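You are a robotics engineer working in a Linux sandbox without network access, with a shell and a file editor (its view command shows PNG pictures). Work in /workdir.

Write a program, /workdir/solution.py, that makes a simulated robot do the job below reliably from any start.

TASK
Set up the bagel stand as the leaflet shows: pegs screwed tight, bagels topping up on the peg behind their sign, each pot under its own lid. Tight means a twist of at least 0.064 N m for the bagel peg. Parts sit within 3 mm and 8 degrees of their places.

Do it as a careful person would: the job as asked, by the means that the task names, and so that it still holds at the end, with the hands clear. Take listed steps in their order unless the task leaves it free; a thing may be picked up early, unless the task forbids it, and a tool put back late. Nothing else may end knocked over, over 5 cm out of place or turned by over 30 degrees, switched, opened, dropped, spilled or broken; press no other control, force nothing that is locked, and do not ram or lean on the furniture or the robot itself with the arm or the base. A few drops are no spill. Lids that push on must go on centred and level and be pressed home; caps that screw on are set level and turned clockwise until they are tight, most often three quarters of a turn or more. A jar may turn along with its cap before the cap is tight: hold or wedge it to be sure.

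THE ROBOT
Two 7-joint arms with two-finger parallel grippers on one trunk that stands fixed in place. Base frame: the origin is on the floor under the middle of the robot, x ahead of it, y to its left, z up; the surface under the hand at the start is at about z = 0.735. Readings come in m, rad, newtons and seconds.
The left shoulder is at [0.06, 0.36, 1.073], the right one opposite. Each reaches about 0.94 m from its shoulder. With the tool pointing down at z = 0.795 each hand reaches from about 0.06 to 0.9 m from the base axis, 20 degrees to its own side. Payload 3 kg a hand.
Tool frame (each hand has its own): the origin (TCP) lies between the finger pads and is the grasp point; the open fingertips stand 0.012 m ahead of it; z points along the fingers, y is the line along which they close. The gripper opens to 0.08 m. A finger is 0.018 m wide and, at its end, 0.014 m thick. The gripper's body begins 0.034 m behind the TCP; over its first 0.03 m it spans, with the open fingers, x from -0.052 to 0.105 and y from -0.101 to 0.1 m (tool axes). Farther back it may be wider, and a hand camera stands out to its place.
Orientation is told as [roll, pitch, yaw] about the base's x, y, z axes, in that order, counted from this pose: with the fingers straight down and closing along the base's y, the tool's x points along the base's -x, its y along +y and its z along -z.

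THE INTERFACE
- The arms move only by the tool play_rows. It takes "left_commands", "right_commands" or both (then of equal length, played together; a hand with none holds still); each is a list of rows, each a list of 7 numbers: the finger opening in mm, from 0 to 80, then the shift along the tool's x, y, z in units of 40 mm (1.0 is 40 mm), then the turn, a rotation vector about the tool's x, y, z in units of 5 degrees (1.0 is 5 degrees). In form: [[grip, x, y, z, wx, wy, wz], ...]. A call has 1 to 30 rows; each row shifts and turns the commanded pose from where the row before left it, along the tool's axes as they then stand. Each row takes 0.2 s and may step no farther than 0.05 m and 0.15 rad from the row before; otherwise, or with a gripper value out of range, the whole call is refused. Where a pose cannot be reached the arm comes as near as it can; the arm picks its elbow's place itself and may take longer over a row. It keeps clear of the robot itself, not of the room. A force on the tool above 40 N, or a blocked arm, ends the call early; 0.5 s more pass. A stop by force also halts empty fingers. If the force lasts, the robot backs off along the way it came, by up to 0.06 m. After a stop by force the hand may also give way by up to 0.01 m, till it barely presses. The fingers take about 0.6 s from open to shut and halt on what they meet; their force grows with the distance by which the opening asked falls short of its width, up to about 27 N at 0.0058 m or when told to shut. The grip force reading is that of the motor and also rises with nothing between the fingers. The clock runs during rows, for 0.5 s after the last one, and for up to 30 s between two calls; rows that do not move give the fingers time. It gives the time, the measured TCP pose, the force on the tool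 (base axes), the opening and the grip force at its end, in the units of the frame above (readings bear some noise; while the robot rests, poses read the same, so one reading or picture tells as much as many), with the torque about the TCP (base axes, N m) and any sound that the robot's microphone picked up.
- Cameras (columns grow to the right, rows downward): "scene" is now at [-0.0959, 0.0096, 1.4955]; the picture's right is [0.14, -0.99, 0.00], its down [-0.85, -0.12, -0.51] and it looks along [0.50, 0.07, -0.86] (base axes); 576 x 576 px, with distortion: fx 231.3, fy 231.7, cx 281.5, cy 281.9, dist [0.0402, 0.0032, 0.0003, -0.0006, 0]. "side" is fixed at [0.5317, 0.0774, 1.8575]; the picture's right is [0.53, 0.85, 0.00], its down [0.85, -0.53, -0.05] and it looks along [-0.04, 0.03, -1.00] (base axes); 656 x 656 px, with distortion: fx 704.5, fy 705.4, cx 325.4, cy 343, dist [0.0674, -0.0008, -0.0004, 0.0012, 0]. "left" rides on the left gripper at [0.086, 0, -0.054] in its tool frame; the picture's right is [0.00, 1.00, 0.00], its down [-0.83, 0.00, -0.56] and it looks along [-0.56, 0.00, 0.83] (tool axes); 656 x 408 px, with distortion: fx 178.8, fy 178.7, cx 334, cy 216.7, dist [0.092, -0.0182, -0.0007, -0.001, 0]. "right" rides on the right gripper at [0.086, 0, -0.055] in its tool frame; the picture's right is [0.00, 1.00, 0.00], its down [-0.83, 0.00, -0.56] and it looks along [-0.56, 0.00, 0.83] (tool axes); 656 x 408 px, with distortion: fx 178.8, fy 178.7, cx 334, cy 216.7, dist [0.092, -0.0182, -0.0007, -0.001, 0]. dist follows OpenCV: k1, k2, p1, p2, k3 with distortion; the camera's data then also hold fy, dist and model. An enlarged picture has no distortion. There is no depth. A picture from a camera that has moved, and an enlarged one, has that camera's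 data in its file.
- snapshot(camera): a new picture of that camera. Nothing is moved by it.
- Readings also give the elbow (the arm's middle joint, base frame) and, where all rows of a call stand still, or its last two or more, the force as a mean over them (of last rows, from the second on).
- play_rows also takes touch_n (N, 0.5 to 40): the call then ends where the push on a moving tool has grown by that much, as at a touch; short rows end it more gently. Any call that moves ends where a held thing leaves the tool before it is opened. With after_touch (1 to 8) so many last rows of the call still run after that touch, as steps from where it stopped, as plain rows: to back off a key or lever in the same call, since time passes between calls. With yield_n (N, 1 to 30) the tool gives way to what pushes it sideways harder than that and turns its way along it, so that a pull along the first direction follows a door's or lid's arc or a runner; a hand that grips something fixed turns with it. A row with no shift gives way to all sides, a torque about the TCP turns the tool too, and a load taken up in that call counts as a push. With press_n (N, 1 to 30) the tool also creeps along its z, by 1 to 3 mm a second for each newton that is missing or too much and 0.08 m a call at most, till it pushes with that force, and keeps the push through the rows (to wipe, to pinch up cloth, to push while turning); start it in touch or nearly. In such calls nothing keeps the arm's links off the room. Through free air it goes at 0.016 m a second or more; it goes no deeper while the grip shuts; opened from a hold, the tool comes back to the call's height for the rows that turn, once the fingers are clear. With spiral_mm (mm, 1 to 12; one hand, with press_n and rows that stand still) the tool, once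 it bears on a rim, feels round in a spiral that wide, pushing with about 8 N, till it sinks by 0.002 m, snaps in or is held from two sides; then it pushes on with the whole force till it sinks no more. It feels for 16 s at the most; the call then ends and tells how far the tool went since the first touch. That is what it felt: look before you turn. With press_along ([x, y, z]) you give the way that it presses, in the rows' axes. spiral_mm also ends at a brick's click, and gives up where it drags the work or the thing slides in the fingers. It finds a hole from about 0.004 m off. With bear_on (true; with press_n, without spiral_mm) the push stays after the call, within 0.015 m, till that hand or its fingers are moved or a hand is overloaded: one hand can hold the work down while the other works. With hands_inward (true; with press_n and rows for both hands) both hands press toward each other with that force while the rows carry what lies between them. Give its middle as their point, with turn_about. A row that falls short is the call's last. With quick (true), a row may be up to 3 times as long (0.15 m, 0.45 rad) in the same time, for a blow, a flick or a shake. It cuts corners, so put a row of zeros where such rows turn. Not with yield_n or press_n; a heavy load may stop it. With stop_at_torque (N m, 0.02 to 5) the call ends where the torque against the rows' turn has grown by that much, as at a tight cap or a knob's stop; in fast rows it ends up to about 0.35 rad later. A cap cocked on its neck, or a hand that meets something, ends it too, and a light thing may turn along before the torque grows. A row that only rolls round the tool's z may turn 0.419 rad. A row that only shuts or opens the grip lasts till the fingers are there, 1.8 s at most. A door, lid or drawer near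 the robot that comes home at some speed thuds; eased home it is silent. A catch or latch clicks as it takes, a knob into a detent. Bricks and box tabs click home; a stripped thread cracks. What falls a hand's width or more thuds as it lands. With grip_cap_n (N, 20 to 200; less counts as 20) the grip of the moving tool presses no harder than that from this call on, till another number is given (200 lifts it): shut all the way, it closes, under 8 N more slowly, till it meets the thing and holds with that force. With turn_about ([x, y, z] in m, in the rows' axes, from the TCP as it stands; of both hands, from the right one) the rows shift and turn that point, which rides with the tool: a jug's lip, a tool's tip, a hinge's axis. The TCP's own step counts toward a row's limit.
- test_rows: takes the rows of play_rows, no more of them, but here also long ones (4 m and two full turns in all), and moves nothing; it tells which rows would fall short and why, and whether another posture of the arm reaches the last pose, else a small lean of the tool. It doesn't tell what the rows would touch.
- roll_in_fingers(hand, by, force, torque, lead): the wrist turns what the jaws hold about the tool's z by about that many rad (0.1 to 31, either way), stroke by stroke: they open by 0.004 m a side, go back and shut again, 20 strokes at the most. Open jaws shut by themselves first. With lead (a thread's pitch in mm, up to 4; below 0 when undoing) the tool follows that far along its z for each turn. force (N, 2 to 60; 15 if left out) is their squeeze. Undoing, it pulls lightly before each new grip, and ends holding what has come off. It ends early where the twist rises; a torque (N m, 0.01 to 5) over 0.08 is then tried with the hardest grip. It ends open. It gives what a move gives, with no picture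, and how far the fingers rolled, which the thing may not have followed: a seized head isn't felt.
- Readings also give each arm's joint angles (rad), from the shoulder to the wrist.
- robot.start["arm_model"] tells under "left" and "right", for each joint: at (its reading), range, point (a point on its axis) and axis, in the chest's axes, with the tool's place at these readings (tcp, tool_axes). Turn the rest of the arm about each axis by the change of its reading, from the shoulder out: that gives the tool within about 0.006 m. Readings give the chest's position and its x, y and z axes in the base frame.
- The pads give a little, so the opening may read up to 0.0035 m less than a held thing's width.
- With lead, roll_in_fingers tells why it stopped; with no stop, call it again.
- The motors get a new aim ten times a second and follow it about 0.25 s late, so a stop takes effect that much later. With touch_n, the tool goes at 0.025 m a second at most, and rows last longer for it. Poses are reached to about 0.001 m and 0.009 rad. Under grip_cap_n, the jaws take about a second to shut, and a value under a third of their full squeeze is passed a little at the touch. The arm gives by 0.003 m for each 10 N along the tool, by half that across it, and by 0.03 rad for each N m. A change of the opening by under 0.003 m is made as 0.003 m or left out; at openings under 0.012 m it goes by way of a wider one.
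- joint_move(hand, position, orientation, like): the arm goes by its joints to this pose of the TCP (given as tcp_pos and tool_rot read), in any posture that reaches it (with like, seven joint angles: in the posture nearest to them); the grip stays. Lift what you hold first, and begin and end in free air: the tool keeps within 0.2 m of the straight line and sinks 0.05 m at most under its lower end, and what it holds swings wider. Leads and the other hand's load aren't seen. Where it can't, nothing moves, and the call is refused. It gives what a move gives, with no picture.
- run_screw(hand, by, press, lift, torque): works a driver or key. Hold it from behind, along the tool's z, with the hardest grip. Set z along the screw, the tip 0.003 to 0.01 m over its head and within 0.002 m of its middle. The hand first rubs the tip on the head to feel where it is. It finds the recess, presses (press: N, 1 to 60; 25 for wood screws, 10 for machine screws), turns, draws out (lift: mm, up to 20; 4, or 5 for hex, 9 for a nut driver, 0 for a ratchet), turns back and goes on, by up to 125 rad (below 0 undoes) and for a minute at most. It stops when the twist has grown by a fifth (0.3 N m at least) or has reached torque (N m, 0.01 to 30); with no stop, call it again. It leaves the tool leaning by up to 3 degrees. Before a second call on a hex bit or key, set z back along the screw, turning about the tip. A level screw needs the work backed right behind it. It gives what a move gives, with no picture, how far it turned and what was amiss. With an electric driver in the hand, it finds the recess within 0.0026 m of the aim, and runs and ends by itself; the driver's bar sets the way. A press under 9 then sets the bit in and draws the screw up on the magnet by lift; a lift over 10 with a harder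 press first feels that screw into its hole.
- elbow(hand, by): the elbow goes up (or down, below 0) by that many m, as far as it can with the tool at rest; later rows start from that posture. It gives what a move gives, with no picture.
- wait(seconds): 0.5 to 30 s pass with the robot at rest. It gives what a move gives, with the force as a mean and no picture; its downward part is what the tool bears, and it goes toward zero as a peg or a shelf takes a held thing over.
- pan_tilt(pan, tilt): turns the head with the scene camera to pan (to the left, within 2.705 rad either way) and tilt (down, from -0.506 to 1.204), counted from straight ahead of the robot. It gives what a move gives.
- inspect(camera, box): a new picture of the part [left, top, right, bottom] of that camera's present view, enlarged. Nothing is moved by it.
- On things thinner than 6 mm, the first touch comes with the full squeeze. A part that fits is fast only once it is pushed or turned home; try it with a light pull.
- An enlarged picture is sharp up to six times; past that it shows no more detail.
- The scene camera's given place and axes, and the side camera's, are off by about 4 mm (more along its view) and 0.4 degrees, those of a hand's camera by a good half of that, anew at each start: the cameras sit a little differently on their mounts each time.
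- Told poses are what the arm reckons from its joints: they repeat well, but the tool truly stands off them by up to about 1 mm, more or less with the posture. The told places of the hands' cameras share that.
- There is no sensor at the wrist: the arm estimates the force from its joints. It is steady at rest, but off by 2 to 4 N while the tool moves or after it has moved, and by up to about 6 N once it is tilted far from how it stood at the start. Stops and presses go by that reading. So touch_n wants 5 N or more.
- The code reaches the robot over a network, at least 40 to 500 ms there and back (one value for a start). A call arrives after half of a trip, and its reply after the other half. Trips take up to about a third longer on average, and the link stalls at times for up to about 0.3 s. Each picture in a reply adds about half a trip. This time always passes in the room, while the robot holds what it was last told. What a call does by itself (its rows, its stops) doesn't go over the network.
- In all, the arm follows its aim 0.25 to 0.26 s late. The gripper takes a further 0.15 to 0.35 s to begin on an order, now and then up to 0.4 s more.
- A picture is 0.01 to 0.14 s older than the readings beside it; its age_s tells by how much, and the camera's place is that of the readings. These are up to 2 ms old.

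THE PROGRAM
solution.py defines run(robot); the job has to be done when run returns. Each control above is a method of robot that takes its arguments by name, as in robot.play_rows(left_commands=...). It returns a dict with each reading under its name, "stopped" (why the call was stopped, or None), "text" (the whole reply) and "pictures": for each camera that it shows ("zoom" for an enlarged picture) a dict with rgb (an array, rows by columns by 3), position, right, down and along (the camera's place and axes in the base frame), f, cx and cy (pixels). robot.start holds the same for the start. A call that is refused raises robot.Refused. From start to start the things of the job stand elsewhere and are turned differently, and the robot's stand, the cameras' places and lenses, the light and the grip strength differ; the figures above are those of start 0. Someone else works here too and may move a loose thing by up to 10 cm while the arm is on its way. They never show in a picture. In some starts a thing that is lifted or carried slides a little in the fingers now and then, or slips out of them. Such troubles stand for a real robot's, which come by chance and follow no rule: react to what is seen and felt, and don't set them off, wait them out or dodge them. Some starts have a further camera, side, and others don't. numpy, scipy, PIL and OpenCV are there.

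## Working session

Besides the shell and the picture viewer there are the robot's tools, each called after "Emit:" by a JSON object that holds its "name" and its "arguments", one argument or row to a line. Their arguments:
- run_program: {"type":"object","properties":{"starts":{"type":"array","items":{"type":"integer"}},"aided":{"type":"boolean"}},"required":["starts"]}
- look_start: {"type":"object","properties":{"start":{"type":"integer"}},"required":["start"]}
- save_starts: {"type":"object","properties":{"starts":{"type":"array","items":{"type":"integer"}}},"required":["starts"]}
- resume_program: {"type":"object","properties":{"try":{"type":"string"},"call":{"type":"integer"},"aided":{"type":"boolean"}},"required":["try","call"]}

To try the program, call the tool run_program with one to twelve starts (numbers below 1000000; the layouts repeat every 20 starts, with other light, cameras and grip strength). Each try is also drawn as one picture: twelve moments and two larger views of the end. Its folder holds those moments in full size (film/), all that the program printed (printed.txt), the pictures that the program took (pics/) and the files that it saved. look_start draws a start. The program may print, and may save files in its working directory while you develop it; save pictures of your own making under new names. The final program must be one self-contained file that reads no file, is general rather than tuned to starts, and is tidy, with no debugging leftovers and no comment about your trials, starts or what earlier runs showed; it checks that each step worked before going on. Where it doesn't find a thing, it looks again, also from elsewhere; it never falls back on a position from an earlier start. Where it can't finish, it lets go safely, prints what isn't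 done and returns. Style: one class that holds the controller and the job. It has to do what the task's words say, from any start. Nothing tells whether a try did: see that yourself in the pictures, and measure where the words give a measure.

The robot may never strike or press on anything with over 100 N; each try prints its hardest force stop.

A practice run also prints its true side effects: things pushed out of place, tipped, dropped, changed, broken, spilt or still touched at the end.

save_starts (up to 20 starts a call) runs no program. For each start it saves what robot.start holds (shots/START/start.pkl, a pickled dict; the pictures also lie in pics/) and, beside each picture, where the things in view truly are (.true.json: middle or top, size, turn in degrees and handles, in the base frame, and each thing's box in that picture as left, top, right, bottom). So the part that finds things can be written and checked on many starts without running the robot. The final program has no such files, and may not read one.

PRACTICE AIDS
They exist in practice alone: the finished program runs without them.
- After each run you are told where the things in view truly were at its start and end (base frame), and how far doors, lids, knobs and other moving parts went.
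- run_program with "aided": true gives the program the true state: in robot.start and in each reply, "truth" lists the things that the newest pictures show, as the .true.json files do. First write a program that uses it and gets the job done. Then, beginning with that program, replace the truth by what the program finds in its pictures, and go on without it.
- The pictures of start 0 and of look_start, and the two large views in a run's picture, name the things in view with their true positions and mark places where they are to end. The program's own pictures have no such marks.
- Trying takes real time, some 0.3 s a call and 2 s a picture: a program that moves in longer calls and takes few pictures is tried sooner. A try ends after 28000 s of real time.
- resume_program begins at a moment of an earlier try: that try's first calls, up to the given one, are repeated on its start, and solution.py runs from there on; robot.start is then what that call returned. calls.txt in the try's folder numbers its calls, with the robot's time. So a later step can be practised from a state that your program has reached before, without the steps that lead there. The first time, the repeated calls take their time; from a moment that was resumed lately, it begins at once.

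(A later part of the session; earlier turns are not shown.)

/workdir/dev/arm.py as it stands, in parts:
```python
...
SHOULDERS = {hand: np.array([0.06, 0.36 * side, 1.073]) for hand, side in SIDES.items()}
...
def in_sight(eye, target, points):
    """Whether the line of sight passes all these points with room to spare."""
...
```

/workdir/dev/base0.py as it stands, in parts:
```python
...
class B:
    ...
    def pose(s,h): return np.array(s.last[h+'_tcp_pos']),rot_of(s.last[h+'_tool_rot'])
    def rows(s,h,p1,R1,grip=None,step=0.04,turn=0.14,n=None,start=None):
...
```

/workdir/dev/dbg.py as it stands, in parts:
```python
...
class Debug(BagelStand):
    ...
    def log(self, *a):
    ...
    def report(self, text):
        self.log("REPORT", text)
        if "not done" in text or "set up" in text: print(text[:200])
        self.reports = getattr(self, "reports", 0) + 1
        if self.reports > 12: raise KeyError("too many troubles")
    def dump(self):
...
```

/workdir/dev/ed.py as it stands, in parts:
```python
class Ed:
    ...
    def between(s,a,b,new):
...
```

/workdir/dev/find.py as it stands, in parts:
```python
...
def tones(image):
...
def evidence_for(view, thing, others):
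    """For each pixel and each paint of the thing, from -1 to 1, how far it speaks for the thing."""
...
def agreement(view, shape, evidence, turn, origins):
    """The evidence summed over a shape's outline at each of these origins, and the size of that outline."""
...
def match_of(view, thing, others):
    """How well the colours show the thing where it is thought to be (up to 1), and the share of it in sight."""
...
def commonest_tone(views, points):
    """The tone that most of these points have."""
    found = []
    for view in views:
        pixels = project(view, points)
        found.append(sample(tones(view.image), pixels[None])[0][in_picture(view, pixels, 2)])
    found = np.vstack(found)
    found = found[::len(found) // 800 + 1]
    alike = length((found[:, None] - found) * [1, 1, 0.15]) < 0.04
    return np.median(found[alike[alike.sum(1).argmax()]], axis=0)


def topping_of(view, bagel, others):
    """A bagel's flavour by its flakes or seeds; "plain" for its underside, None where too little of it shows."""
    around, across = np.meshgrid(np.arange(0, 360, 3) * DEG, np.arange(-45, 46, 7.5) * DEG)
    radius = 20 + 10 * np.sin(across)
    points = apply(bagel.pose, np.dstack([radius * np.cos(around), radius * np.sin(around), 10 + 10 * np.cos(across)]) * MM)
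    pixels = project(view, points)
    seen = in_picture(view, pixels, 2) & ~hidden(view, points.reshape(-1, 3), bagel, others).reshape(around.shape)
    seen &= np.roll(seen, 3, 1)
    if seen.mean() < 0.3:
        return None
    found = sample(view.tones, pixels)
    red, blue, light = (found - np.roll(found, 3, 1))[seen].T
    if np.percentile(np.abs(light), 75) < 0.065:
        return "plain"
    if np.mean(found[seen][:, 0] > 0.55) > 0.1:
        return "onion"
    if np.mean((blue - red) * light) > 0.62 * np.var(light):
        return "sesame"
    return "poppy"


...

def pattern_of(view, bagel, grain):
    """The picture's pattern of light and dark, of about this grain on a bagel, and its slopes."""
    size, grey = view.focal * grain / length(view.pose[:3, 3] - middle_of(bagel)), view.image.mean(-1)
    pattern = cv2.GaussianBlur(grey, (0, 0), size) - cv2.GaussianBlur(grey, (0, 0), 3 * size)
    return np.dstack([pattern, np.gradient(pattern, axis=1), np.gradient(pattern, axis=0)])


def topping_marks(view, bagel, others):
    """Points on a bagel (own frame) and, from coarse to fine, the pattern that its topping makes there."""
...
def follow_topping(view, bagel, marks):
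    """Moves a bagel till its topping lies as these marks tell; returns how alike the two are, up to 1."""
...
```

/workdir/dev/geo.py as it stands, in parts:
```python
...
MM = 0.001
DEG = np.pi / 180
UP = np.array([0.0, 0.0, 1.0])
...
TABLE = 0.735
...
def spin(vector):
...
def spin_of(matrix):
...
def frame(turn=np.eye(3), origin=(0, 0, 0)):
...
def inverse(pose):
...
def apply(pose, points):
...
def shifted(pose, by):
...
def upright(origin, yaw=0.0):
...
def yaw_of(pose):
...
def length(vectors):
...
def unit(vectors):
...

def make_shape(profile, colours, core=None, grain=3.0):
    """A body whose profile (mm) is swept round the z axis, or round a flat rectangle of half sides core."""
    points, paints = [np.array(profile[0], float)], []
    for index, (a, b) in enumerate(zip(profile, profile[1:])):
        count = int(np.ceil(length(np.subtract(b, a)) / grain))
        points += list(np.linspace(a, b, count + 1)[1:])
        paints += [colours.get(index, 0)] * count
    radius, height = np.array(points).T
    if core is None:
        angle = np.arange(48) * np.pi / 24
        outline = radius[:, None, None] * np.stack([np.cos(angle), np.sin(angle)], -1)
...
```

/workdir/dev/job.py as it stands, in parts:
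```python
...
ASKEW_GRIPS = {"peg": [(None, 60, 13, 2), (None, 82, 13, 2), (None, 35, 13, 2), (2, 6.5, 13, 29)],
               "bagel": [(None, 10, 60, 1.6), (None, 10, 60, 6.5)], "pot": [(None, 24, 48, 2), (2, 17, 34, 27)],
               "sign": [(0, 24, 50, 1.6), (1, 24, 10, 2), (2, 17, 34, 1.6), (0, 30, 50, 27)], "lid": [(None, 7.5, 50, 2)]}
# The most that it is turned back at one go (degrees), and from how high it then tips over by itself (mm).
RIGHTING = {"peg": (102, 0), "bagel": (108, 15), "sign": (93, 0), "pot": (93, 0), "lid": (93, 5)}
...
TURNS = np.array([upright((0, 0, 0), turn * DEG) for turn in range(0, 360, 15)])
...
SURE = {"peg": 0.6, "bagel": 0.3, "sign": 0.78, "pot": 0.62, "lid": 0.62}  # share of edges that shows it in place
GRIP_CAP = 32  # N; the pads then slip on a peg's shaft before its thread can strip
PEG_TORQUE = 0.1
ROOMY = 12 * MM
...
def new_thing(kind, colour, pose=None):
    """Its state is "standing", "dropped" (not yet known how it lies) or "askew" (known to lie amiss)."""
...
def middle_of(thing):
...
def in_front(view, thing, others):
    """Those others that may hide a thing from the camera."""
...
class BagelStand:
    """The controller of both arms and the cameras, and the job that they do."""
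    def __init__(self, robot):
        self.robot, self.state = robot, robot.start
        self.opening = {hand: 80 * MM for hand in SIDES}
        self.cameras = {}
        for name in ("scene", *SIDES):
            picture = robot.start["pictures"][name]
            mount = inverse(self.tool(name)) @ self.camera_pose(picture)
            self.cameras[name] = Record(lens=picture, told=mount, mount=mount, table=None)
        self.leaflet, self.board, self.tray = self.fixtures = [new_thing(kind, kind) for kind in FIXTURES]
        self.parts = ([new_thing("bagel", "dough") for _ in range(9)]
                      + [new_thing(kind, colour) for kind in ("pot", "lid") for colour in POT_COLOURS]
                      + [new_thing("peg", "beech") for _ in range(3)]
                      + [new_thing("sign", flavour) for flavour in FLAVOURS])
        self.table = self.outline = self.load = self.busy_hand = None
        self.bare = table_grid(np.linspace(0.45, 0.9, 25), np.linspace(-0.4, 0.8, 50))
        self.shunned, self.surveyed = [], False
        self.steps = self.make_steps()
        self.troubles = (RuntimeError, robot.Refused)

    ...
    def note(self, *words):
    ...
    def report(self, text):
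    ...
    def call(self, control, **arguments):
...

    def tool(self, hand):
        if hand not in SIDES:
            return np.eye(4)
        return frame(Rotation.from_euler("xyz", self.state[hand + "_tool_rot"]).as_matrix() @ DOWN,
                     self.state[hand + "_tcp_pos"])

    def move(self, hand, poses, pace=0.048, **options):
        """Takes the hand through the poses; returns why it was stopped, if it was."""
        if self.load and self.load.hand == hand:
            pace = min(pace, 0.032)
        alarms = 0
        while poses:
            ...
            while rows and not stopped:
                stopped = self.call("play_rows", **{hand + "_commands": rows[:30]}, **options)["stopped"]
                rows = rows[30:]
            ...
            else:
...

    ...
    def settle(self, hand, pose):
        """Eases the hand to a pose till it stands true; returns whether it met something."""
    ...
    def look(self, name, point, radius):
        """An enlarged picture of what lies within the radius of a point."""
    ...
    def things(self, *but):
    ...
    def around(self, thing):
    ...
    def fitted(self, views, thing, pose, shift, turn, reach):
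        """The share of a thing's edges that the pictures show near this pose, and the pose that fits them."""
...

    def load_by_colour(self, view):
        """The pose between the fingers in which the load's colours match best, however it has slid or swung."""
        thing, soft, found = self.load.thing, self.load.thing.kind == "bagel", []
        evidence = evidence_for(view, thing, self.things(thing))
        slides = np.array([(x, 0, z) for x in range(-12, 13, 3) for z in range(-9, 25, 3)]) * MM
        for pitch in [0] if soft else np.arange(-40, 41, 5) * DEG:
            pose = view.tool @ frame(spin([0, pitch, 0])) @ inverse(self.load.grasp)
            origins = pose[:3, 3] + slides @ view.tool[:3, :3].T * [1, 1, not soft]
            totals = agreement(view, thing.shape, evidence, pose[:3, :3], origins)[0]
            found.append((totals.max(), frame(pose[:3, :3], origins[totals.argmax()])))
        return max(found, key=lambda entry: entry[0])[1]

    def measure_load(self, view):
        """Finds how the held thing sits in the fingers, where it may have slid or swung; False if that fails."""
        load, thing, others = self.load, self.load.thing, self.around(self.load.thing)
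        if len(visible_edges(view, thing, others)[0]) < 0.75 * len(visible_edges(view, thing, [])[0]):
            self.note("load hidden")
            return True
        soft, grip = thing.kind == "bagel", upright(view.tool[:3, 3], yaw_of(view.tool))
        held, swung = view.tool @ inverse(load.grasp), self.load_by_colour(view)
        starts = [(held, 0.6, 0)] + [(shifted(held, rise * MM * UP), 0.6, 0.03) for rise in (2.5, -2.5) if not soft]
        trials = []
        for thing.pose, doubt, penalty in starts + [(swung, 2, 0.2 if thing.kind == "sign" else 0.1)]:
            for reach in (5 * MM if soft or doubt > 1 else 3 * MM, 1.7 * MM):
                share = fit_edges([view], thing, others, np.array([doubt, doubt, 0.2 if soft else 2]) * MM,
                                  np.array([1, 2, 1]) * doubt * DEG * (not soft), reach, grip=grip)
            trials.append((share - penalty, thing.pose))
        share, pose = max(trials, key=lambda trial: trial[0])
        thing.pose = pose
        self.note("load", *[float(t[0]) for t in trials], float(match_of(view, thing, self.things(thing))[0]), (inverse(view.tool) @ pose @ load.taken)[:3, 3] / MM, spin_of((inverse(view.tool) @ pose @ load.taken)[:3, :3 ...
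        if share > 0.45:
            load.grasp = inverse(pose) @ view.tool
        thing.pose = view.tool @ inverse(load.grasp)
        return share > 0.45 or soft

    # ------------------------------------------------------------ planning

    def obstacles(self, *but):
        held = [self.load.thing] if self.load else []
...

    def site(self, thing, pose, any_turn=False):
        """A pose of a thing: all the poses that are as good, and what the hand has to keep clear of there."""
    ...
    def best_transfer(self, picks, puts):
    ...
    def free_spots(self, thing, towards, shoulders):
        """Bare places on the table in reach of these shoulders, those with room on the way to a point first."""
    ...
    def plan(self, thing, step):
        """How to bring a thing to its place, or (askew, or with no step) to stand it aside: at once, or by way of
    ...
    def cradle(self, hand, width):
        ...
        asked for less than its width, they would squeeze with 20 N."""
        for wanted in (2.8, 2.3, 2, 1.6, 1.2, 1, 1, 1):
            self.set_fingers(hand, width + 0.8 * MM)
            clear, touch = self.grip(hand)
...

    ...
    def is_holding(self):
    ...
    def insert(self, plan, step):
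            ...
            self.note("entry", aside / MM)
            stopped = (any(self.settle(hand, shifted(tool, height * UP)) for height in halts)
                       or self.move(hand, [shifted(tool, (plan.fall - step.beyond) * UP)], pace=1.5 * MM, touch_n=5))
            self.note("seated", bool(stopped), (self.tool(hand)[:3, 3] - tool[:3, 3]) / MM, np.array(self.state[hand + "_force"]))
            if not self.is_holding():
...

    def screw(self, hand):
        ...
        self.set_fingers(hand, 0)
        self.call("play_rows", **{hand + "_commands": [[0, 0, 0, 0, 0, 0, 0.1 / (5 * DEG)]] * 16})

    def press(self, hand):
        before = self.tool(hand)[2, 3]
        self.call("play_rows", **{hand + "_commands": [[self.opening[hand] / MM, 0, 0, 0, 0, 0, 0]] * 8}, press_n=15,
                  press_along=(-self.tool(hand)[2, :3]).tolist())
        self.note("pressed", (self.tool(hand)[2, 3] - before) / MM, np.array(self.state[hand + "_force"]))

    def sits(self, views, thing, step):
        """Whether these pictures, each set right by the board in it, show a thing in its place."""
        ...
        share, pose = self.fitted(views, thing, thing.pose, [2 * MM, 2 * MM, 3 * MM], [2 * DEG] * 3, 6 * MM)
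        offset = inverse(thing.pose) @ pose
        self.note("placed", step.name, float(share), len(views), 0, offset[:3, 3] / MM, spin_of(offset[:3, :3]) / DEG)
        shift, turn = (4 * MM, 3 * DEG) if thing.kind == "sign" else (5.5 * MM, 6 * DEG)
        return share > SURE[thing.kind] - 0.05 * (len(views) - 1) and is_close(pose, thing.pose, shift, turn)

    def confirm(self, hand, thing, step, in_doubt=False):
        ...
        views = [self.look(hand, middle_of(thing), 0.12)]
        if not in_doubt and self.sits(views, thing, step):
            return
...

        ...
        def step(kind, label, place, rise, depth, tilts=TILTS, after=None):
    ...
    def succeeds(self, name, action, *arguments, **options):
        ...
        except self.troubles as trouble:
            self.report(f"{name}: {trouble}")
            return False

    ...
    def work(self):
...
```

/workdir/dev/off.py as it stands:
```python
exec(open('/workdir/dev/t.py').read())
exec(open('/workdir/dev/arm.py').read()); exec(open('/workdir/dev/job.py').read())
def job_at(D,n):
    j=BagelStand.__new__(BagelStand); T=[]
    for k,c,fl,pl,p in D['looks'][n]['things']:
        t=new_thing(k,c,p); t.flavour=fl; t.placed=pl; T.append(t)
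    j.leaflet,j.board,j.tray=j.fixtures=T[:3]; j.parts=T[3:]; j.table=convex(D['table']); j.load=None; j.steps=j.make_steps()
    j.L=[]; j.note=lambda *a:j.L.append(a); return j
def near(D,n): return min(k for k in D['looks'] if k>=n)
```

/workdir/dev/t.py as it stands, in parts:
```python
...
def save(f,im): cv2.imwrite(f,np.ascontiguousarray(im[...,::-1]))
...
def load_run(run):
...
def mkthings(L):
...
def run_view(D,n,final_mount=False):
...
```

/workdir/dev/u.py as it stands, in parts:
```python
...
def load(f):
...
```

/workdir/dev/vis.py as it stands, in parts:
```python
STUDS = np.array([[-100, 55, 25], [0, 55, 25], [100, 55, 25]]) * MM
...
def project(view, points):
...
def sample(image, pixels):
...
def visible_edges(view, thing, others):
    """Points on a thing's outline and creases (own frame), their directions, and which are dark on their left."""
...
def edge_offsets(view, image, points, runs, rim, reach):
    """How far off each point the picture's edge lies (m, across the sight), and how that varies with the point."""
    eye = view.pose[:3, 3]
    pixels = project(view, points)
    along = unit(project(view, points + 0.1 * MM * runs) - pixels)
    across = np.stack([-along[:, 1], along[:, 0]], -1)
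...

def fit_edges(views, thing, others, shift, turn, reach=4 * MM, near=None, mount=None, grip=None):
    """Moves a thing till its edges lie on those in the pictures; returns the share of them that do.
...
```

```bash
cd /workdir; python dev/t42.py 025 2>&1 | grep -v Warn | grep -v "return\|ret =" >/dev/null; python - <<'E'
import numpy as np
np.set_printoptions(precision=2,suppress=True,linewidth=170)
R=np.load('/workdir/v/track2_025.npy'); R=R[~np.isnan(R[:,19])]
k=R[:,1]; e=R[:,15:17]; u=R[:,17:19]; off=R[:,19:21]; d=R[:,11:14]; tilt=R[:,21]; sh=R[:,14]
for name,m in (('tilt',tilt>0.3),('flat',tilt<0.3)):
    print(name,m.sum())
    for nm,est in (('used',u),('first',e),('none',0*e),('half',e/2),('first+track',e+d[:,:2])):
        o=off+u-est; print('  ',nm,'mean',o[m].mean(0),'sd',o[m].std(0),'max',np.abs(o[m]-o[m].mean(0)).max(0), 'by flavour x',[o[m&(k%3==f),0].mean().round(2) for f in range(3)])
E
grep -c SHADE dev/job_v5.py dev/job_v6.py; grep -n BAGEL_SHADE dev/job_v5.py | head -3
```

```text
tilt 34
   used mean [-0.71 -0.14] sd [0.89 0.73] max [2.27 1.53] by flavour x [np.float64(-0.43), np.float64(-1.0), np.float64(-0.75)]
   first mean [-0.76 -0.12] sd [0.85 0.68] max [2.48 1.27] by flavour x [np.float64(-0.32), np.float64(-0.9), np.float64(-1.08)]
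   none mean [-0.52  0.22] sd [0.84 0.83] max [2.49 1.62] by flavour x [np.float64(-0.11), np.float64(-0.66), np.float64(-0.81)]
   half mean [-0.64  0.05] sd [0.82 0.71] max [2.48 1.33] by flavour x [np.float64(-0.22), np.float64(-0.78), np.float64(-0.94)]
   first+track mean [-0.8  -0.11] sd [0.85 0.68] max [2.47 1.25] by flavour x [np.float64(-0.36), np.float64(-0.9), np.float64(-1.16)]
flat 17
   used mean [0.14 0.31] sd [0.9  0.49] max [2.12 0.9 ] by flavour x [np.float64(-0.2), np.float64(-0.1), np.float64(0.67)]
   first mean [-0.48  0.51] sd [0.82 0.65] max [1.56 0.98] by flavour x [np.float64(-0.36), np.float64(-1.05), np.float64(-0.14)]
   none mean [-0.39  0.78] sd [0.83 0.77] max [1.69 1.52] by flavour x [np.float64(-0.34), np.float64(-0.54), np.float64(-0.33)]
   half mean [-0.44  0.65] sd [0.79 0.69] max [1.63 1.24] by flavour x [np.float64(-0.35), np.float64(-0.79), np.float64(-0.23)]
   first+track mean [-0.53  0.52] sd [0.79 0.67] max [1.55 0.99] by flavour x [np.float64(-0.45), np.float64(-0.99), np.float64(-0.23)]
dev/job_v5.py:3
dev/job_v6.py:3
22:BAGEL_SHADE = 1.7 * MM  # and a held bagel this much nearer, by the sine of the hand's tilt
682:            shade = SIGN_SHADE if step.kind == "sign" else BAGEL_SHADE * tool[2, 0] * (step.kind == "bagel")
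```

```bash
cd /workdir; python - <<'E'
import pickle,glob
D=pickle.load(open('/workdir/runs/025_start107/looks.pkl','rb')); n=sorted(D['looks'])[40]
print([t for t in D['looks'][n]['truth'] if 'bagel' in t['name']][:2])
E
cat > dev/t43.py <<'E'
exec(open('/workdir/dev/off.py').read())
np.set_printoptions(precision=2,suppress=True,linewidth=170)
out=[]
for run in sorted(sum([glob.glob('runs/%s*'%a) for a in sys.argv[1:]],[])):
    D=pickle.load(open(run+'/looks.pkl','rb')); seq=[]; N=sorted(D['looks'])
    for l in open(run+'/log.txt'):
        w=l.split()
        if len(w)<3: continue
        V=[np.array(x.split(),float) for x in re.findall(r'\[(.*?)\]',l)] if w[2] in('load','seated','placed') else []
        if w[2]=='STEP': k=int(w[3]); kind=w[5]
        if w[2]=='grip': seq=[]; n0=max(m for m in N if m<=int(w[0])); used=np.zeros(3)
        if w[2]=='load' and w[3]!='hidden' and kind=='bagel':
            seq.append((max(m for m in N if m<=int(w[0])),V[0],float(w[3])))
        if w[2]=='seated': seat=V[0]
        if w[2]=='placed' and kind=='bagel' and len(seq)>1:
            def true_near(L,p,key='bagel'):
                c=[np.array(t['centre']) for t in L['truth'] if t['name'].endswith(key)]
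                return min(c,key=lambda c:length(c-p)) if c else p*np.nan
            def mine(L): return apply(min([t[4] for t in L['things'] if t[0]=='bagel' and t[4] is not None],key=lambda p:length(apply(p,10*MM*UP)-L['tool'][:3,3])),10*MM*UP)
            L0,L1,L2,L3=[D['looks'][n] for n in (n0,seq[0][0],seq[-1][0],max(m for m in N if m<=int(w[0])))]
            Y1,Y2=[spin(-yaw_of(L['tool'])*UP) for L in (L1,L2)]
            m1=mine(L1); g=apply(inverse(L1['tool']),m1); m2=apply(L2['tool'],g)
            t0=true_near(L0,m1-0.02*UP); t1=true_near(L1,m1); t2=true_near(L2,m2)
            B=L3['things'][1][4]; peg=apply(B,STUDS[k%3]); t3=true_near(L3,np.r_[peg[:2],0.782+0.02*(k//3-1)])
            tb=[t for t in L3['truth'] if 'board' in t['name']][0]; TB=upright(tb['centre'][:2]+[TABLE],tb['yaw']*DEG+np.pi/2)
            tp=min([apply(TB@T,STUDS[k%3]) for T in TURNS[::12]],key=lambda p:length(p-peg))
            out.append((int(run[-3:]),k,*(Y1@(t0-m1))[:2]/MM,*(Y1@(t1-m1))/MM,*(Y2@(t2-m2))/MM,*(Y2@(tp-peg))[:2]/MM,*(Y2@(t3-tp))[:2]/MM,*(Y2@seat)[:2],*(Y1@L1['tool'][:3,:3]@seq[0][1])[:2])); seq=[]
R=np.array(out); R=R[np.abs(R[:,2:]).max(1)<8]
print('tray err(2) | lift err(3) | hover err(3) | peg err(2) | final(2) | seat(2) | e(2)')
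for m in (R[:,1]<9,R[:,1]>8): print(m.sum(),R[m,2:].mean(0),'\n  ',R[m,2:].std(0))
print(R[R[:,0]==R[0,0],1:]); print(R[R[:,0]==R[-1,0],1:])
E
python dev/t43.py 025
```

```text
[{'name': 'bagel board', 'centre': [0.505, 0.169, 0.751], 'size': [0.3, 0.2, 0.033], 'yaw': 69.0, 'tilt': 0, 'foot_top_z': [0.735, 0.768]}, {'name': 'sesame bagel', 'centre': [0.46, 0.517, 0.752], 'size': [0.06, 0.06, 0.02], 'yaw': -84.0, 'tilt': 0, 'foot_top_z': [0.742, 0.762]}]
tray err(2) | lift err(3) | hover err(3) | peg err(2) | final(2) | seat(2) | e(2)
0 [nan nan nan nan nan nan nan nan nan nan nan nan nan nan nan nan] 
   [nan nan nan nan nan nan nan nan nan nan nan nan nan nan nan nan]
0 [nan nan nan nan nan nan nan nan nan nan nan nan nan nan nan nan] 
   [nan nan nan nan nan nan nan nan nan nan nan nan nan nan nan nan]/workdir/dev/t43.py:30: RuntimeWarning: Mean of empty slice.
  for m in (R[:,1]<9,R[:,1]>8): print(m.sum(),R[m,2:].mean(0),'\n  ',R[m,2:].std(0))
numpy/_core/_methods.py:136: RuntimeWarning: invalid value encountered in divide
  ret = um.true_divide(
numpy/_core/_methods.py:222: RuntimeWarning: Degrees of freedom <= 0 for slice
  ret = _var(a, axis=axis, dtype=dtype, out=out, ddof=ddof,
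numpy/_core/_methods.py:180: RuntimeWarning: invalid value encountered in divide
  arrmean = um.true_divide(arrmean, div, out=arrmean,
numpy/_core/_methods.py:211: RuntimeWarning: invalid value encountered in divide
  ret = um.true_divide(
Traceback (most recent call last):
  File "/workdir/dev/t43.py", line 31, in <module>
    print(R[R[:,0]==R[0,0],1:]); print(R[R[:,0]==R[-1,0],1:])
                    ~^^^^^
IndexError: index 0 is out of bounds for axis 0 with size 0
```

```bash
cd /workdir; sed -i 's/^R=np.array(out); R=R\[np.abs(R\[:,2:\]).max(1)<8\]/R=np.array(out); R[:,2:][np.abs(R[:,2:])>8]=np.nan/; s/R\[m,2:\].mean(0)/np.nanmean(R[m,2:],0)/; s/R\[m,2:\].std(0)/np.nanstd(R[m,2:],0)/; s/precision=2/precision=1/' dev/t43.py; python dev/t43.py 025 2>&1 | grep -v "Warn\|^  *[a-z]"
```

```text
tray err(2) | lift err(3) | hover err(3) | peg err(2) | final(2) | seat(2) | e(2)
34 [-0.4 -0.2 -0.4  0.  -0.1 -0.4  0.1 -0.3  2.3 -0.2 -2.9 -0.2 -0.1  0.   0.2  0.3] 
   [0.7 0.7 0.7 0.6 0.6 0.7 0.6 0.6 2.5 3.1 2.2 2.5 0.3 0.4 0.4 0.5]
17 [ 0.3 -0.3  0.3  0.3 -0.2  0.1  0.4 -0.6  0.7  nan -0.2  nan  0.1  0.   0.1  0.3] 
   [0.7 0.7 0.9 0.6 0.6 0.9 0.5 1.  0.  nan 0.  nan 0.3 0.5 0.5 0.3]
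[[ 3.  -0.5  0.1 -0.5  0.1 -0.2 -0.8  0.7 -0.4 -3.5  nan  2.3  nan  0.   0.1  0.2  0.3]
 [ 4.   0.5 -0.1 -0.9 -0.1 -0.6 -0.3  0.1 -0.6  nan  nan  nan  nan -0.  -0.5  0.3 -0.5]
 [ 5.   0.4  0.6 -0.6  0.9 -0.2 -0.2  1.4 -0.3  nan  nan  nan  nan -0.   0.   0.1  0.2]
 [ 6.  -0.6 -0.1 -0.6 -0.1  0.1  0.2 -0.6  0.5  nan  nan  nan  nan -0.1 -0.3  0.4 -0.4]
 [ 7.  -0.3  0.3 -0.3  0.3 -0.1  0.5  0.  -0.5  nan  nan  nan  nan -0.2  0.1  0.8 -0.1]
 [ 8.   0.4 -0.6  0.4 -0.6 -1.1  0.4 -0.7 -1.6  nan  nan  nan  nan -0.1  0.7  0.8 -0.6]
 [ 9.   0.9  0.6 -0.4  0.9  0.1  0.   1.   0.1  nan  nan  nan  nan -0.4 -0.3 -0.   0.5]
 [10.  -0.2 -1.4  0.5 -0.1 -0.7 -0.3 -0.4 -0.2  0.7  nan -0.2  nan -0.4  0.   1.4 -0.2]
 [11.  -0.7 -1.7 -0.9  0.6 -1.  -1.   0.9 -2.9  nan  nan  nan  nan  0.1 -0.6 -0.3  0.4]]
[[ 3.  -0.9  1.1 -0.9  1.1  0.2 -0.5  0.6 -0.2  nan  nan  nan  nan  0.1  0.6  0.3  0.4]
 [ 4.   0.2  0.5  0.2  0.5 -0.  -0.4  1.  -1.1  nan  nan  nan  nan -0.3 -0.1  0.1  0.7]
 [ 5.   0.2  0.7  0.2  0.7 -0.  -0.6  1.  -1.4  nan  3.1  nan -3.  -0.1 -0.1  0.2  0.5]
 [ 6.   0.2  0.4  0.2  0.4  0.2 -0.2 -0.5 -0.4  nan  nan  nan  nan  0.1 -0.6 -0.1  0.4]
 [ 7.  -0.8 -1.  -0.3 -0.1 -0.1 -1.5  0.2 -0.9  nan  nan  nan  nan  0.2 -0.4 -0.3  0.2]
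 [ 8.  -0.5  1.2  0.2  0.   0.7 -0.4  0.3  0.2  nan  2.7  nan -2.2 -0.6  0.4  0.3  0.2]
 [ 9.   0.9  0.1  1.6  0.8 -0.2  1.3  0.9 -0.2  nan  nan  nan  nan  0.1  0.3  0.1  0.4]
 [10.  -1.6  1.1 -1.5 -1.1  0.4 -2.  -0.2  0.5  nan  nan  nan  nan -0.1 -0.3 -0.  -0.3]
 [11.   1.   0.7  1.   0.7 -0.3  0.5  0.5 -0.8  nan  nan  nan  nan -0.3 -0.5 -0.5  0.3]]
```

```bash
cd /workdir; cat > dev/t44.py <<'E'
exec(open('/workdir/dev/off.py').read())
import warnings; warnings.simplefilter('ignore')
np.set_printoptions(precision=2,suppress=True,linewidth=170)
out=[]
for run in sorted(sum([glob.glob('runs/%s*'%a) for a in sys.argv[1:]],[])):
    D=load_run(run); seq=[]; N=sorted(D['looks'])
    for l in open(run+'/log.txt'):
        w=l.split()
        if len(w)<3: continue
        if w[2]=='STEP': k=int(w[3]); kind=w[5]
        if w[2]=='grip': seq=[]
        if w[2]=='load' and w[3]!='hidden' and kind=='bagel': seq.append(max(m for m in N if m<=int(w[0])))
        if w[2]=='placed' and kind=='bagel' and len(seq)>2:
            L=D['looks'][seq[0]]; v1=run_view(D,seq[0]); T=mkthings(L['things']); b=min([t for t in T if t.kind=='bagel'],key=lambda t:length(t.pose[:3,3]-L['tool'][:3,3]))
            g0=inverse(v1.tool)@b.pose; marks=topping_marks(v1,b,[]); g=g0; row=[]
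            for n in seq[:3]:
                v=run_view(D,n); T=mkthings(D['looks'][n]['things']); b=min([t for t in T if t.kind=='bagel'],key=lambda t:length(middle_of(t)-v.tool[:3,3]))
                O=[t for t in T if t is not b and t.kind!='tray']; Y=spin(-yaw_of(v.tool)*UP); grip=upright(v.tool[:3,3],yaw_of(v.tool))
                b.pose=v.tool@g0; follow_topping(v,b,marks); tz=(b.pose-v.tool@g0)[2,3]/MM
                best=[]
                for dz in (0,-3):
                    b.pose=shifted(v.tool@g,dz*MM*UP)
                    for reach in (3*MM,1.7*MM): sh=fit_edges([v],b,O,np.array([0.15,0.6,2])*MM,[0,0,0],reach,grip=grip)
                    best.append((sh-0.03*(dz!=0),b.pose))
                sh,p=max(best,key=lambda e:e[0])
                if sh>0.45: g=inverse(v.tool)@p
                row+=[sh,*(Y@(v.tool@g-v.tool@g0)[:3,3]/MM),tz]
            out.append((int(run[-3:]),k,*row)); seq=[]
R=np.array(out); np.save('v/t44.npy',R)
print(np.percentile(R[:,2:],[0,5,50,95,100],axis=0)); print('z err',np.percentile(R[:,15]-R[:,16],[0,5,50,95,100])); print(R[R[:,16]<-1][:,[0,1,12,13,14,15,16]])
E
time python dev/t44.py 028
```

```text
[[ 0.42 -0.17 -1.56 -1.35 -0.    0.38 -0.22 -1.37 -2.48 -3.26  0.39 -0.3  -1.54 -2.53 -3.12]
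 [ 0.49 -0.14 -0.85 -0.5  -0.    0.48 -0.16 -1.   -1.55 -1.99  0.49 -0.22 -1.04 -1.59 -2.2 ]
 [ 0.67 -0.03 -0.02  0.41 -0.    0.63 -0.05 -0.02  0.12 -0.05  0.64 -0.07 -0.08  0.06 -0.06]
 [ 0.8   0.16  0.81  1.46  0.    0.78  0.17  0.9   1.46  0.05  0.79  0.22  0.85  1.39  0.04]
 [ 0.83  0.22  1.21  1.93  0.    0.84  0.29  1.15  1.84  0.1   0.87  0.34  1.14  1.92  0.08]]
z err [-1.79 -0.79  0.38  1.62  2.17]
[[132.     8.     0.62  -0.04   0.61  -1.62  -2.01]
 [132.    11.     0.65  -0.13  -0.7   -1.02  -2.16]
 [133.     5.     0.73  -0.22   0.17   0.36  -1.12]
 [134.     5.     0.81   0.14  -0.34  -2.03  -3.1 ]
 [134.    11.     0.57  -0.03  -0.49  -0.74  -1.32]
 [135.     8.     0.57  -0.11  -0.29  -0.68  -2.23]
 [135.    11.     0.64  -0.08  -0.09  -0.45  -1.71]
 [136.     5.     0.75   0.04  -1.06  -1.78  -2.26]
 [136.    11.     0.54  -0.05   0.53  -2.53  -2.33]
 [137.    11.     0.48  -0.04   0.13  -0.58  -1.11]
 [138.     8.     0.76  -0.14  -0.37  -0.66  -1.04]
 [138.    11.     0.6   -0.11   0.48  -1.3   -1.89]
 [139.    11.     0.48  -0.12   1.09  -1.73  -2.61]
 [141.     5.     0.68  -0.23  -0.2    0.4   -1.42]
 [142.     9.     0.68  -0.22  -0.65  -1.55  -1.55]
 [142.    11.     0.64  -0.12   0.5   -1.24  -3.12]]
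real	0m49.326s
user	0m48.901s
sys	0m0.569s
```

```bash
cd /workdir/dev; python - <<'E'
s=open('find.py').read(); i=s.index('\n\ndef pattern_of'); open('track.py','w').write(s[i:]); open('find.py','w').write(s[:i])
from ed import Ed
with Ed('job.py') as rep:
    rep.between('''    def load_by_colour(self, view):''','''    # ------------------------------------------------------------ planning''','''    def load_by_colour(self, view):
        """The pose between the fingers in which the load's colours match best, however it has slid or swung."""
        thing, found = self.load.thing, []
        evidence = evidence_for(view, thing, self.things(thing))
        slides = np.array([(x, 0, z) for x in range(-12, 13, 3) for z in range(-9, 25, 3)]) * MM
        for pitch in np.arange(-40, 41, 5) * DEG:
            pose = view.tool @ frame(spin([0, pitch, 0])) @ inverse(self.load.grasp)
            origins = pose[:3, 3] + slides @ view.tool[:3, :3].T
            totals = agreement(view, thing.shape, evidence, pose[:3, :3], origins)[0]
            found.append((totals.max(), frame(pose[:3, :3], origins[totals.argmax()])))
        return max(found, key=lambda entry: entry[0])[1]

    def measure_load(self, view):
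        """Finds how the held thing sits in the fingers, where it may have slid or swung; False if that fails.
        A bagel, held across its middle, only sinks."""
        load, thing, others = self.load, self.load.thing, self.around(self.load.thing)
        if len(visible_edges(view, thing, others)[0]) < 0.75 * len(visible_edges(view, thing, [])[0]):
            self.note("load hidden")
            return True
        rigid, grip = thing.kind != "bagel", upright(view.tool[:3, 3], yaw_of(view.tool))
        held, trials = view.tool @ inverse(load.grasp), []
        starts = [(held, 0.6, 0), (shifted(held, -2.5 * MM * UP), 0.6, 0.03)]
        if rigid:
            starts += [(shifted(held, 2.5 * MM * UP), 0.6, 0.03),
                       (self.load_by_colour(view), 2, 0.2 if thing.kind == "sign" else 0.1)]
        for thing.pose, doubt, penalty in starts:
            shift, turn = np.array([doubt if rigid else 0.15, doubt, 2]), np.array([1, 2, 1]) * doubt * rigid
            for reach in (5 * MM if doubt > 1 else 3 * MM, 1.7 * MM):
                share = fit_edges([view], thing, others, shift * MM, turn * DEG, reach, grip=grip)
            trials.append((share - penalty, thing.pose))
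        share, pose = max(trials, key=lambda trial: trial[0])
        self.note("load", *[float(t[0]) for t in trials], (inverse(view.tool) @ pose @ load.taken)[:3, 3] / MM, spin_of((inverse(view.tool) @ pose @ load.taken)[:3, :3]) / DEG)
        if share > 0.45:
            load.grasp = inverse(pose) @ view.tool
        thing.pose = view.tool @ inverse(load.grasp)
        return share > 0.45 or not rigid

''')
    rep('''        for wanted in (2.8, 2.3, 2, 1.6, 1.2, 1, 1, 1):
''','''        for wanted in np.maximum(FIRM[self.load.thing.flavour] - 0.25 * np.arange(8), 1):
''')
    rep('''GRIP_CAP = 32''','''FIRM = {"sesame": 2.2, "poppy": 2.2, "plain": 2.2, "onion": 1.2, None: 2.2}
GRIP_CAP = 32''')
E
grep -n "planning" job.py; cat ed.py; cat x12.py
```

```text
568:    # ------------------------------------------------------------ planning
class Ed:
    def __init__(s,f): s.f='/workdir/dev/'+f; s.t=open(s.f).read()
    def __enter__(s): return s
    def __exit__(s,e,*a):
        if e is None: open(s.f,'w').write(s.t)
    def __call__(s,a,b,n=1):
        assert s.t.count(a)==n,(a,s.t.count(a))
        s.t=s.t.replace(a,b)
    def between(s,a,b,new):
        i=s.t.index(a); k=s.t.index(b,i); s.t=s.t[:i]+new+s.t[k:]
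# drop test: the fingers open in mid-carry at the first try of each step
class Dropper(Debug):
    armed = False
    def insert(self, plan, step):
        self.armed = not getattr(step, "fell", False); step.fell = True
        try: return super().insert(plan, step)
        finally: self.armed = False
    def move(self, hand, poses, pace=0.048, **options):
        if not (self.armed and self.load and len(poses) > 3):
            return super().move(hand, poses, pace, **options)
        self.armed = False
        rng = np.random.default_rng(int(self.state["time"] * 1000))
        rows = make_rows(self.tool(hand), poses[:24], self.opening[hand], 0.032)[:30]
        k = int(rng.integers(1, len(rows))); rows = rows[:k + 3]
        self.opening[hand] = min(self.load.width + 0.03, 0.08)
        for r in rows[k:]: r[0] = self.opening[hand] / MM
        self.call("play_rows", **{hand + "_commands": rows})
        self.log("DROPPED", self.load.thing.kind, middle_of(self.load.thing))
        return "the held thing left the tool"
def run(robot):
    j = Dropper(robot); j.reports = -25
    j.steps = [j.steps[k] for k in (0, 1, 2, 3, 4, 12, 13, 14, 15, 17)]
    try:
        j.work()
    except Exception:
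        j.log("CRASH", _tb.format_exc()); print("CRASH")
    j.dump()
```

```bash
cd /workdir/dev; python - <<'E'
from ed import Ed
with Ed('job.py') as rep:
    rep('''FIRM = {"sesame": 2.2, "poppy": 2.2, "plain": 2.2, "onion": 1.2, None: 2.2}
''','')
    rep('''        for wanted in np.maximum(FIRM[self.load.thing.flavour] - 0.25 * np.arange(8), 1):
''','''        firm = 1.2 if self.load.thing.flavour == "onion" else 2.2  # N; onion bagels are the softer ones
        for wanted in np.maximum(firm - 0.25 * np.arange(8), 1):
''')
    rep('''self.troubles = (RuntimeError, robot.Refused)''','''self.troubles = (RuntimeError, ValueError, cv2.error, robot.Refused)''')
    rep('''            stopped = (any(self.settle(hand, shifted(tool, height * UP)) for height in halts)
                       or self.move(hand, [shifted(tool, (plan.fall - step.beyond) * UP)], pace=1.5 * MM, touch_n=5))
            self.note("seated", bool(stopped), ''','''            if not any(self.settle(hand, shifted(tool, height * UP)) for height in halts):
                self.move(hand, [shifted(tool, (plan.fall - step.beyond) * UP)], pace=1.5 * MM, touch_n=5)
            self.note("seated", bool(self.state["stopped"]), ''')
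with Ed('dbg.py') as rep:
    rep('''        self.log("REPORT", text)
''','''        self.log("REPORT", text)
        import sys
        if sys.exc_info()[0] not in (None, RuntimeError): self.log("BUG", _tb.format_exc()); print("BUG")
''')
E
cat > clean.py <<'E'
import ast,re,sys
src=''.join(open('/workdir/dev/%s.py'%f).read() for f in ('geo','vis','find','arm','job'))
drop=set()
for n in ast.walk(ast.parse(src)):
    if isinstance(n,ast.Expr) and isinstance(n.value,ast.Call) and getattr(n.value.func,'attr','')=='note': drop|=set(range(n.lineno,n.end_lineno+1))
    if isinstance(n,ast.FunctionDef) and n.name in('note','report'): drop|=set(range(n.lineno,n.end_lineno+2))
out=''.join(l for i,l in enumerate(src.splitlines(True),1) if i not in drop).replace('self.report(','print(').rstrip()+'\n\n\ndef run(robot):\n    BagelStand(robot).work()\n'
tree=ast.parse(out)
open(sys.argv[1] if len(sys.argv)>1 else '/workdir/dev/clean_out.py','w').write(out)
for i,l in enumerate(out.splitlines(),1):
    if len(l)>120: print('long',len(l),l.strip())
for f in ast.walk(tree):
    if isinstance(f,ast.FunctionDef):
        st={n.id for n in ast.walk(f) if isinstance(n,ast.Name) and isinstance(n.ctx,ast.Store)}|{a.arg for a in f.args.args}; ld={n.id for n in ast.walk(f) if isinstance(n,ast.Name) and isinstance(n.ctx,ast.Load)}
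        if st-ld-{'_','self'}: print('unused',f.name,st-ld-{'_','self'})
        if len(re.findall(r'\b%s\b'%f.name,out))<2 and f.name not in('run','__init__'): print('uncalled',f.name)
for n in set(re.findall(r'\b[A-Z][A-Z_]+\b(?= =|,.* = )',out)):
    if len(re.findall(r'\b%s\b'%n,out))<2: print('const',n)
print(len(out.splitlines()),'lines')
E
python clean.py
```

```text
long 127 "bagel": make_shape([(19.4 + 10.3 * np.sin(a) * (1 + np.cos(a) ** 2 / 12), 10 - 10 * np.cos(a) * (1 + np.sin(a) ** 2 / 12))
long 122 slot = np.vstack([np.linspace(a, b, 24 if i % 2 else 12)[2:-2] for i, (a, b) in enumerate(zip(corners, corners[1:]))])
long 121 rays = np.concatenate([(pixels - view.centre) / view.focal, np.ones_like(pixels[..., :1])], -1) @ view.pose[:3, :3].T
long 123 (total, size), (seen, _) = (np.ravel(agreement(view, thing.shape, values, thing.pose[:3, :3], thing.pose[None, :3, 3]))
long 124 points = apply(bagel.pose, np.dstack([radius * np.cos(around), radius * np.sin(around), 10 + 10 * np.cos(across)]) * MM)
long 122 light = sample(view.tones[..., 2], project(view, apply(sign.pose, np.dstack([x, np.full_like(x, 5 * face), z]) * MM)))
long 122 "sign": [(0, 24, 50, 1.6), (1, 24, 10, 2), (2, 17, 34, 1.6), (0, 30, 50, 27)], "lid": [(None, 7.5, 50, 2)]}
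long 122 self.call("play_rows", **{hand + "_commands": [[self.opening[hand] / MM, 0, 0, 0, 0, 0, 0]]}, grip_cap_n=GRIP_CAP)
long 122 fits = [self.fitted([view], thing, pose @ turn, *doubts) for turn in TURNS[::12 if thing.kind == "board" else 24]]
long 128 doubts = doubt * np.array([8 * MM, 8 * MM, 8 * MM * freedom]), doubt * 15 * DEG * np.r_[freedom, freedom, 1]
long 130 matches, sights = np.array([match_of(view, trial, in_front(view, trial, self.things(thing))) for view in views]).T
long 123 merit = -cost - 15 * max(1 - room / ROOMY, 0) ** 2 - 5 * (not in_sight(eye, site.pose[:3, 3], site.points))
long 121 found[hand, tilt, rank, turn] = Record(merit=merit - rank / 4, hand=hand, tool=tool, width=width,
long 123 best, enough = self.best_transfer(picks, puts), max((put.merit for put in puts.values()), default=-np.inf) - leeway
long 124 for spot in self.free_spots(thing, goal[:3, 3], SHOULDERS.values())[:24:3] if best.merit < enough and picks else ():
long 123 if thing.state == "standing" and self.is_holding() and self.measure_load(self.look(hand, middle_of(thing), 0.085)):
unused edge_offsets {'eye'}
unused press {'before'}
unused sits {'step', 'offset'}
1581 lines
```

```bash
cd /workdir/dev; python - <<'E'
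from ed import Ed
with Ed('geo.py') as rep:
    rep('''    "bagel": make_shape([(19.4 + 10.3 * np.sin(a) * (1 + np.cos(a) ** 2 / 12), 10 - 10 * np.cos(a) * (1 + np.sin(a) ** 2 / 12))
                         for a in np.arange(26) * np.pi / 12], {}),''','''    "bagel": make_shape([(19.4 + 10.3 * np.sin(a) * (1 + np.cos(a) ** 2 / 12),
                          10 - 10 * np.cos(a) * (1 + np.sin(a) ** 2 / 12)) for a in np.arange(26) * np.pi / 12], {}),''')
    rep('''def make_shape(profile, colours, core=None, grain=3.0):
    """A body whose profile (mm) is swept round the z axis, or round a flat rectangle of half sides core."""''','''def make_shape(profile, colours, core=None, grain=3.0):
    """A body whose profile (mm) is swept round the z axis, or round a flat rectangle of half sides core.
    colours marks the stretches of the profile that show a pot's spread (1) or may show it (2)."""''')
with Ed('vis.py') as rep:
    rep('''    slot = np.vstack([np.linspace(a, b, 24 if i % 2 else 12)[2:-2] for i, (a, b) in enumerate(zip(corners, corners[1:]))])
    slot_runs = np.vstack([[unit(b - a)] * (20 if i % 2 else 8) for i, (a, b) in enumerate(zip(corners, corners[1:]))])
''','''    sides = list(zip(corners, corners[1:], (8, 20, 8, 20)))
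    slot = np.vstack([np.linspace(a, b, count + 4)[2:-2] for a, b, count in sides])
    slot_runs = np.vstack([[unit(b - a)] * count for a, b, count in sides])
''')
    rep('''    rays = np.concatenate([(pixels - view.centre) / view.focal, np.ones_like(pixels[..., :1])], -1) @ view.pose[:3, :3].T
''','''    rays = np.c_[(pixels - view.centre) / view.focal, np.ones(len(pixels))] @ view.pose[:3, :3].T
''')
    rep('''    eye = view.pose[:3, 3]
    pixels = project(view, points)
    along''','''    pixels = project(view, points)
    along''')
with Ed('find.py') as rep:
    rep('''    (total, size), (seen, _) = (np.ravel(agreement(view, thing.shape, values, thing.pose[:3, :3], thing.pose[None, :3, 3]))
                                for values in (evidence * in_sight, in_sight))
''','''    turn, origins = thing.pose[:3, :3], thing.pose[None, :3, 3]
    total, size = np.ravel(agreement(view, thing.shape, evidence * in_sight, turn, origins))
    seen, _ = np.ravel(agreement(view, thing.shape, in_sight, turn, origins))
''')
    rep('''    radius = 20 + 10 * np.sin(across)
    points = apply(bagel.pose, np.dstack([radius * np.cos(around), radius * np.sin(around), 10 + 10 * np.cos(across)]) * MM)
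''','''    radius, height = 20 + 10 * np.sin(across), 10 + 10 * np.cos(across)
    points = apply(bagel.pose, np.dstack([radius * np.cos(around), radius * np.sin(around), height]) * MM)
''')
    rep('''    light = sample(view.tones[..., 2], project(view, apply(sign.pose, np.dstack([x, np.full_like(x, 5 * face), z]) * MM)))
''','''    points = apply(sign.pose, np.dstack([x, np.full_like(x, 5 * face), z]) * MM)
    light = sample(view.tones[..., 2], project(view, points))
''')
with Ed('job.py') as rep:
    rep('''               "bagel": [(None, 10, 60, 1.6), (None, 10, 60, 6.5)], "pot": [(None, 24, 48, 2), (2, 17, 34, 27)],
               "sign": [(0, 24, 50, 1.6), (1, 24, 10, 2), (2, 17, 34, 1.6), (0, 30, 50, 27)], "lid": [(None, 7.5, 50, 2)]}''','''               "bagel": [(None, 10, 60, 1.6), (None, 10, 60, 6.5)],
               "sign": [(0, 24, 50, 1.6), (1, 24, 10, 2), (2, 17, 34, 1.6), (0, 30, 50, 27)],
               "pot": [(None, 24, 48, 2), (2, 17, 34, 27)], "lid": [(None, 7.5, 50, 2)]}''')
    rep('''        self.call("play_rows", **{hand + "_commands": [[self.opening[hand] / MM, 0, 0, 0, 0, 0, 0]]}, grip_cap_n=GRIP_CAP)
''','''        self.play(hand, [[self.opening[hand] / MM, 0, 0, 0, 0, 0, 0]], grip_cap_n=GRIP_CAP)
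''')
    rep('''self.call("play_rows", **{hand + "_commands": rows[:30]}, **options)["stopped"]''','''self.play(hand, rows[:30], **options)''')
    rep('''        self.call("play_rows", **{hand + "_commands": [[0, 0, 0, 0, 0, 0, 0.1 / (5 * DEG)]] * 16})''','''        self.play(hand, [[0, 0, 0, 0, 0, 0, 0.1 / (5 * DEG)]] * 16)''')
    rep('''        before = self.tool(hand)[2, 3]
        self.call("play_rows", **{hand + "_commands": [[self.opening[hand] / MM, 0, 0, 0, 0, 0, 0]] * 8}, press_n=15,
                  press_along=(-self.tool(hand)[2, :3]).tolist())
        self.note("pressed", (self.tool(hand)[2, 3] - before) / MM, np.array(self.state[hand + "_force"]))
''','''        self.play(hand, [[self.opening[hand] / MM, 0, 0, 0, 0, 0, 0]] * 8, press_n=15,
                  press_along=(-self.tool(hand)[2, :3]).tolist())
        self.note("pressed", self.tool(hand)[2, 3], np.array(self.state[hand + "_force"]))
''')
    rep('''    def tool(self, hand):
''','''    def play(self, hand, rows, **options):
        return self.call("play_rows", **{hand + "_commands": rows}, **options)["stopped"]

    def tool(self, hand):
''')
    rep('''        fits = [self.fitted([view], thing, pose @ turn, *doubts) for turn in TURNS[::12 if thing.kind == "board" else 24]]
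''','''        turns = TURNS[::12] if thing.kind == "board" else TURNS[:1]
        fits = [self.fitted([view], thing, pose @ turn, *doubts) for turn in turns]
''')
    rep('''                    doubts = doubt * np.array([8 * MM, 8 * MM, 8 * MM * freedom]), doubt * 15 * DEG * np.r_[freedom, freedom, 1]
                    share, pose = self.fitted(views, thing, pose, *doubts, reach)
                trial = new_thing(thing.kind, thing.colour, pose)
                matches, sights = np.array([match_of(view, trial, in_front(view, trial, self.things(thing))) for view in views]).T
''','''                    shift, turn = doubt * 8 * MM * np.r_[1, 1, freedom], doubt * 15 * DEG * np.r_[freedom, freedom, 1]
                    share, pose = self.fitted(views, thing, pose, shift, turn, reach)
                trial, others = new_thing(thing.kind, thing.colour, pose), self.things(thing)
                matches, sights = np.array([match_of(view, trial, in_front(view, trial, others)) for view in views]).T
''')
    rep('''                merit = -cost - 15 * max(1 - room / ROOMY, 0) ** 2 - 5 * (not in_sight(eye, site.pose[:3, 3], site.points))
''','''                blind = not in_sight(eye, site.pose[:3, 3], site.points)
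                merit = -cost - 15 * max(1 - room / ROOMY, 0) ** 2 - 5 * blind
''')
    rep('''                        found[hand, tilt, rank, turn] = Record(merit=merit - rank / 4, hand=hand, tool=tool, width=width,
                                                               opening=width + 2 * room)
''','''                        found[hand, tilt, rank, turn] = Record(merit=merit - rank / 4, hand=hand, tool=tool,
                                                               width=width, opening=width + 2 * room)
''')
    rep('''        best, enough = self.best_transfer(picks, puts), max((put.merit for put in puts.values()), default=-np.inf) - leeway
        best.via = None
        for spot in self.free_spots(thing, goal[:3, 3], SHOULDERS.values())[:24:3] if best.merit < enough and picks else ():
''','''        enough = max((put.merit for put in puts.values()), default=-np.inf) - leeway
        best = self.best_transfer(picks, puts)
        best.via = None
        spots = self.free_spots(thing, goal[:3, 3], SHOULDERS.values()) if picks and best.merit < enough else []
        for spot in spots[:24:3]:
''')
    rep('''        if thing.state == "standing" and self.is_holding() and self.measure_load(self.look(hand, middle_of(thing), 0.085)):
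''','''        if (thing.state == "standing" and self.is_holding()
                and self.measure_load(self.look(hand, middle_of(thing), 0.085))):
''')
    rep('''    def sits(self, views, thing, step):''','''    def sits(self, views, thing):''')
    rep('''        offset = inverse(thing.pose) @ pose
        self.note("placed", step.name, float(share), len(views), 0, offset[:3, 3] / MM, spin_of(offset[:3, :3]) / DEG)
''','''        self.note("placed", thing.flavour or thing.colour, thing.kind, float(share), len(views), 0, (inverse(thing.pose) @ pose)[:3, 3] / MM, spin_of((inverse(thing.pose) @ pose)[:3, :3]) / DEG)
''')
    rep('self.sits(views, thing, step)','self.sits(views, thing)',2)
E
python clean.py; cd ..; sed -i 's/^def run(robot):\n    j = Dropper//' dev/x12.py; ./b.sh dev/dbg.py dev/x12.py; cp dev/job.py dev/job_v9.py; cat dev/s5.py
```

```text
1591 lines
import sys,re,glob
for d in sorted(glob.glob('runs/%s_start*'%sys.argv[1])):
    if len(sys.argv)>2 and not any(d.endswith(a) for a in sys.argv[2:]): continue
    print('==',d); out=[]; last=None
    for l in open(d+'/log.txt'):
        w=l.split()
        if len(w)<3: continue
        if w[2]=='STEP':
            if w[3]!=last: print(' '.join(out)); out=['%s %s:'%(w[4],w[5])]; last=w[3]
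        elif w[2]=='DROPPED': out.append('D%s'%w[0])
        elif w[2]=='examined': out.append('<%s %s %s/%s>'%(w[0],w[4][:2],w[-2].split('.')[0],w[-1].split('.')[0]))
        elif w[2]=='REPORT':
            t=l.split(':',1)[-1].strip()
            if 'held thing left' not in t: out.append('[%s %s]'%(w[0],t[:22]))
        elif w[2]=='plan' and w[6]!='None' and out[-1]!='via': out.append('via')
    print(' '.join(out))
```

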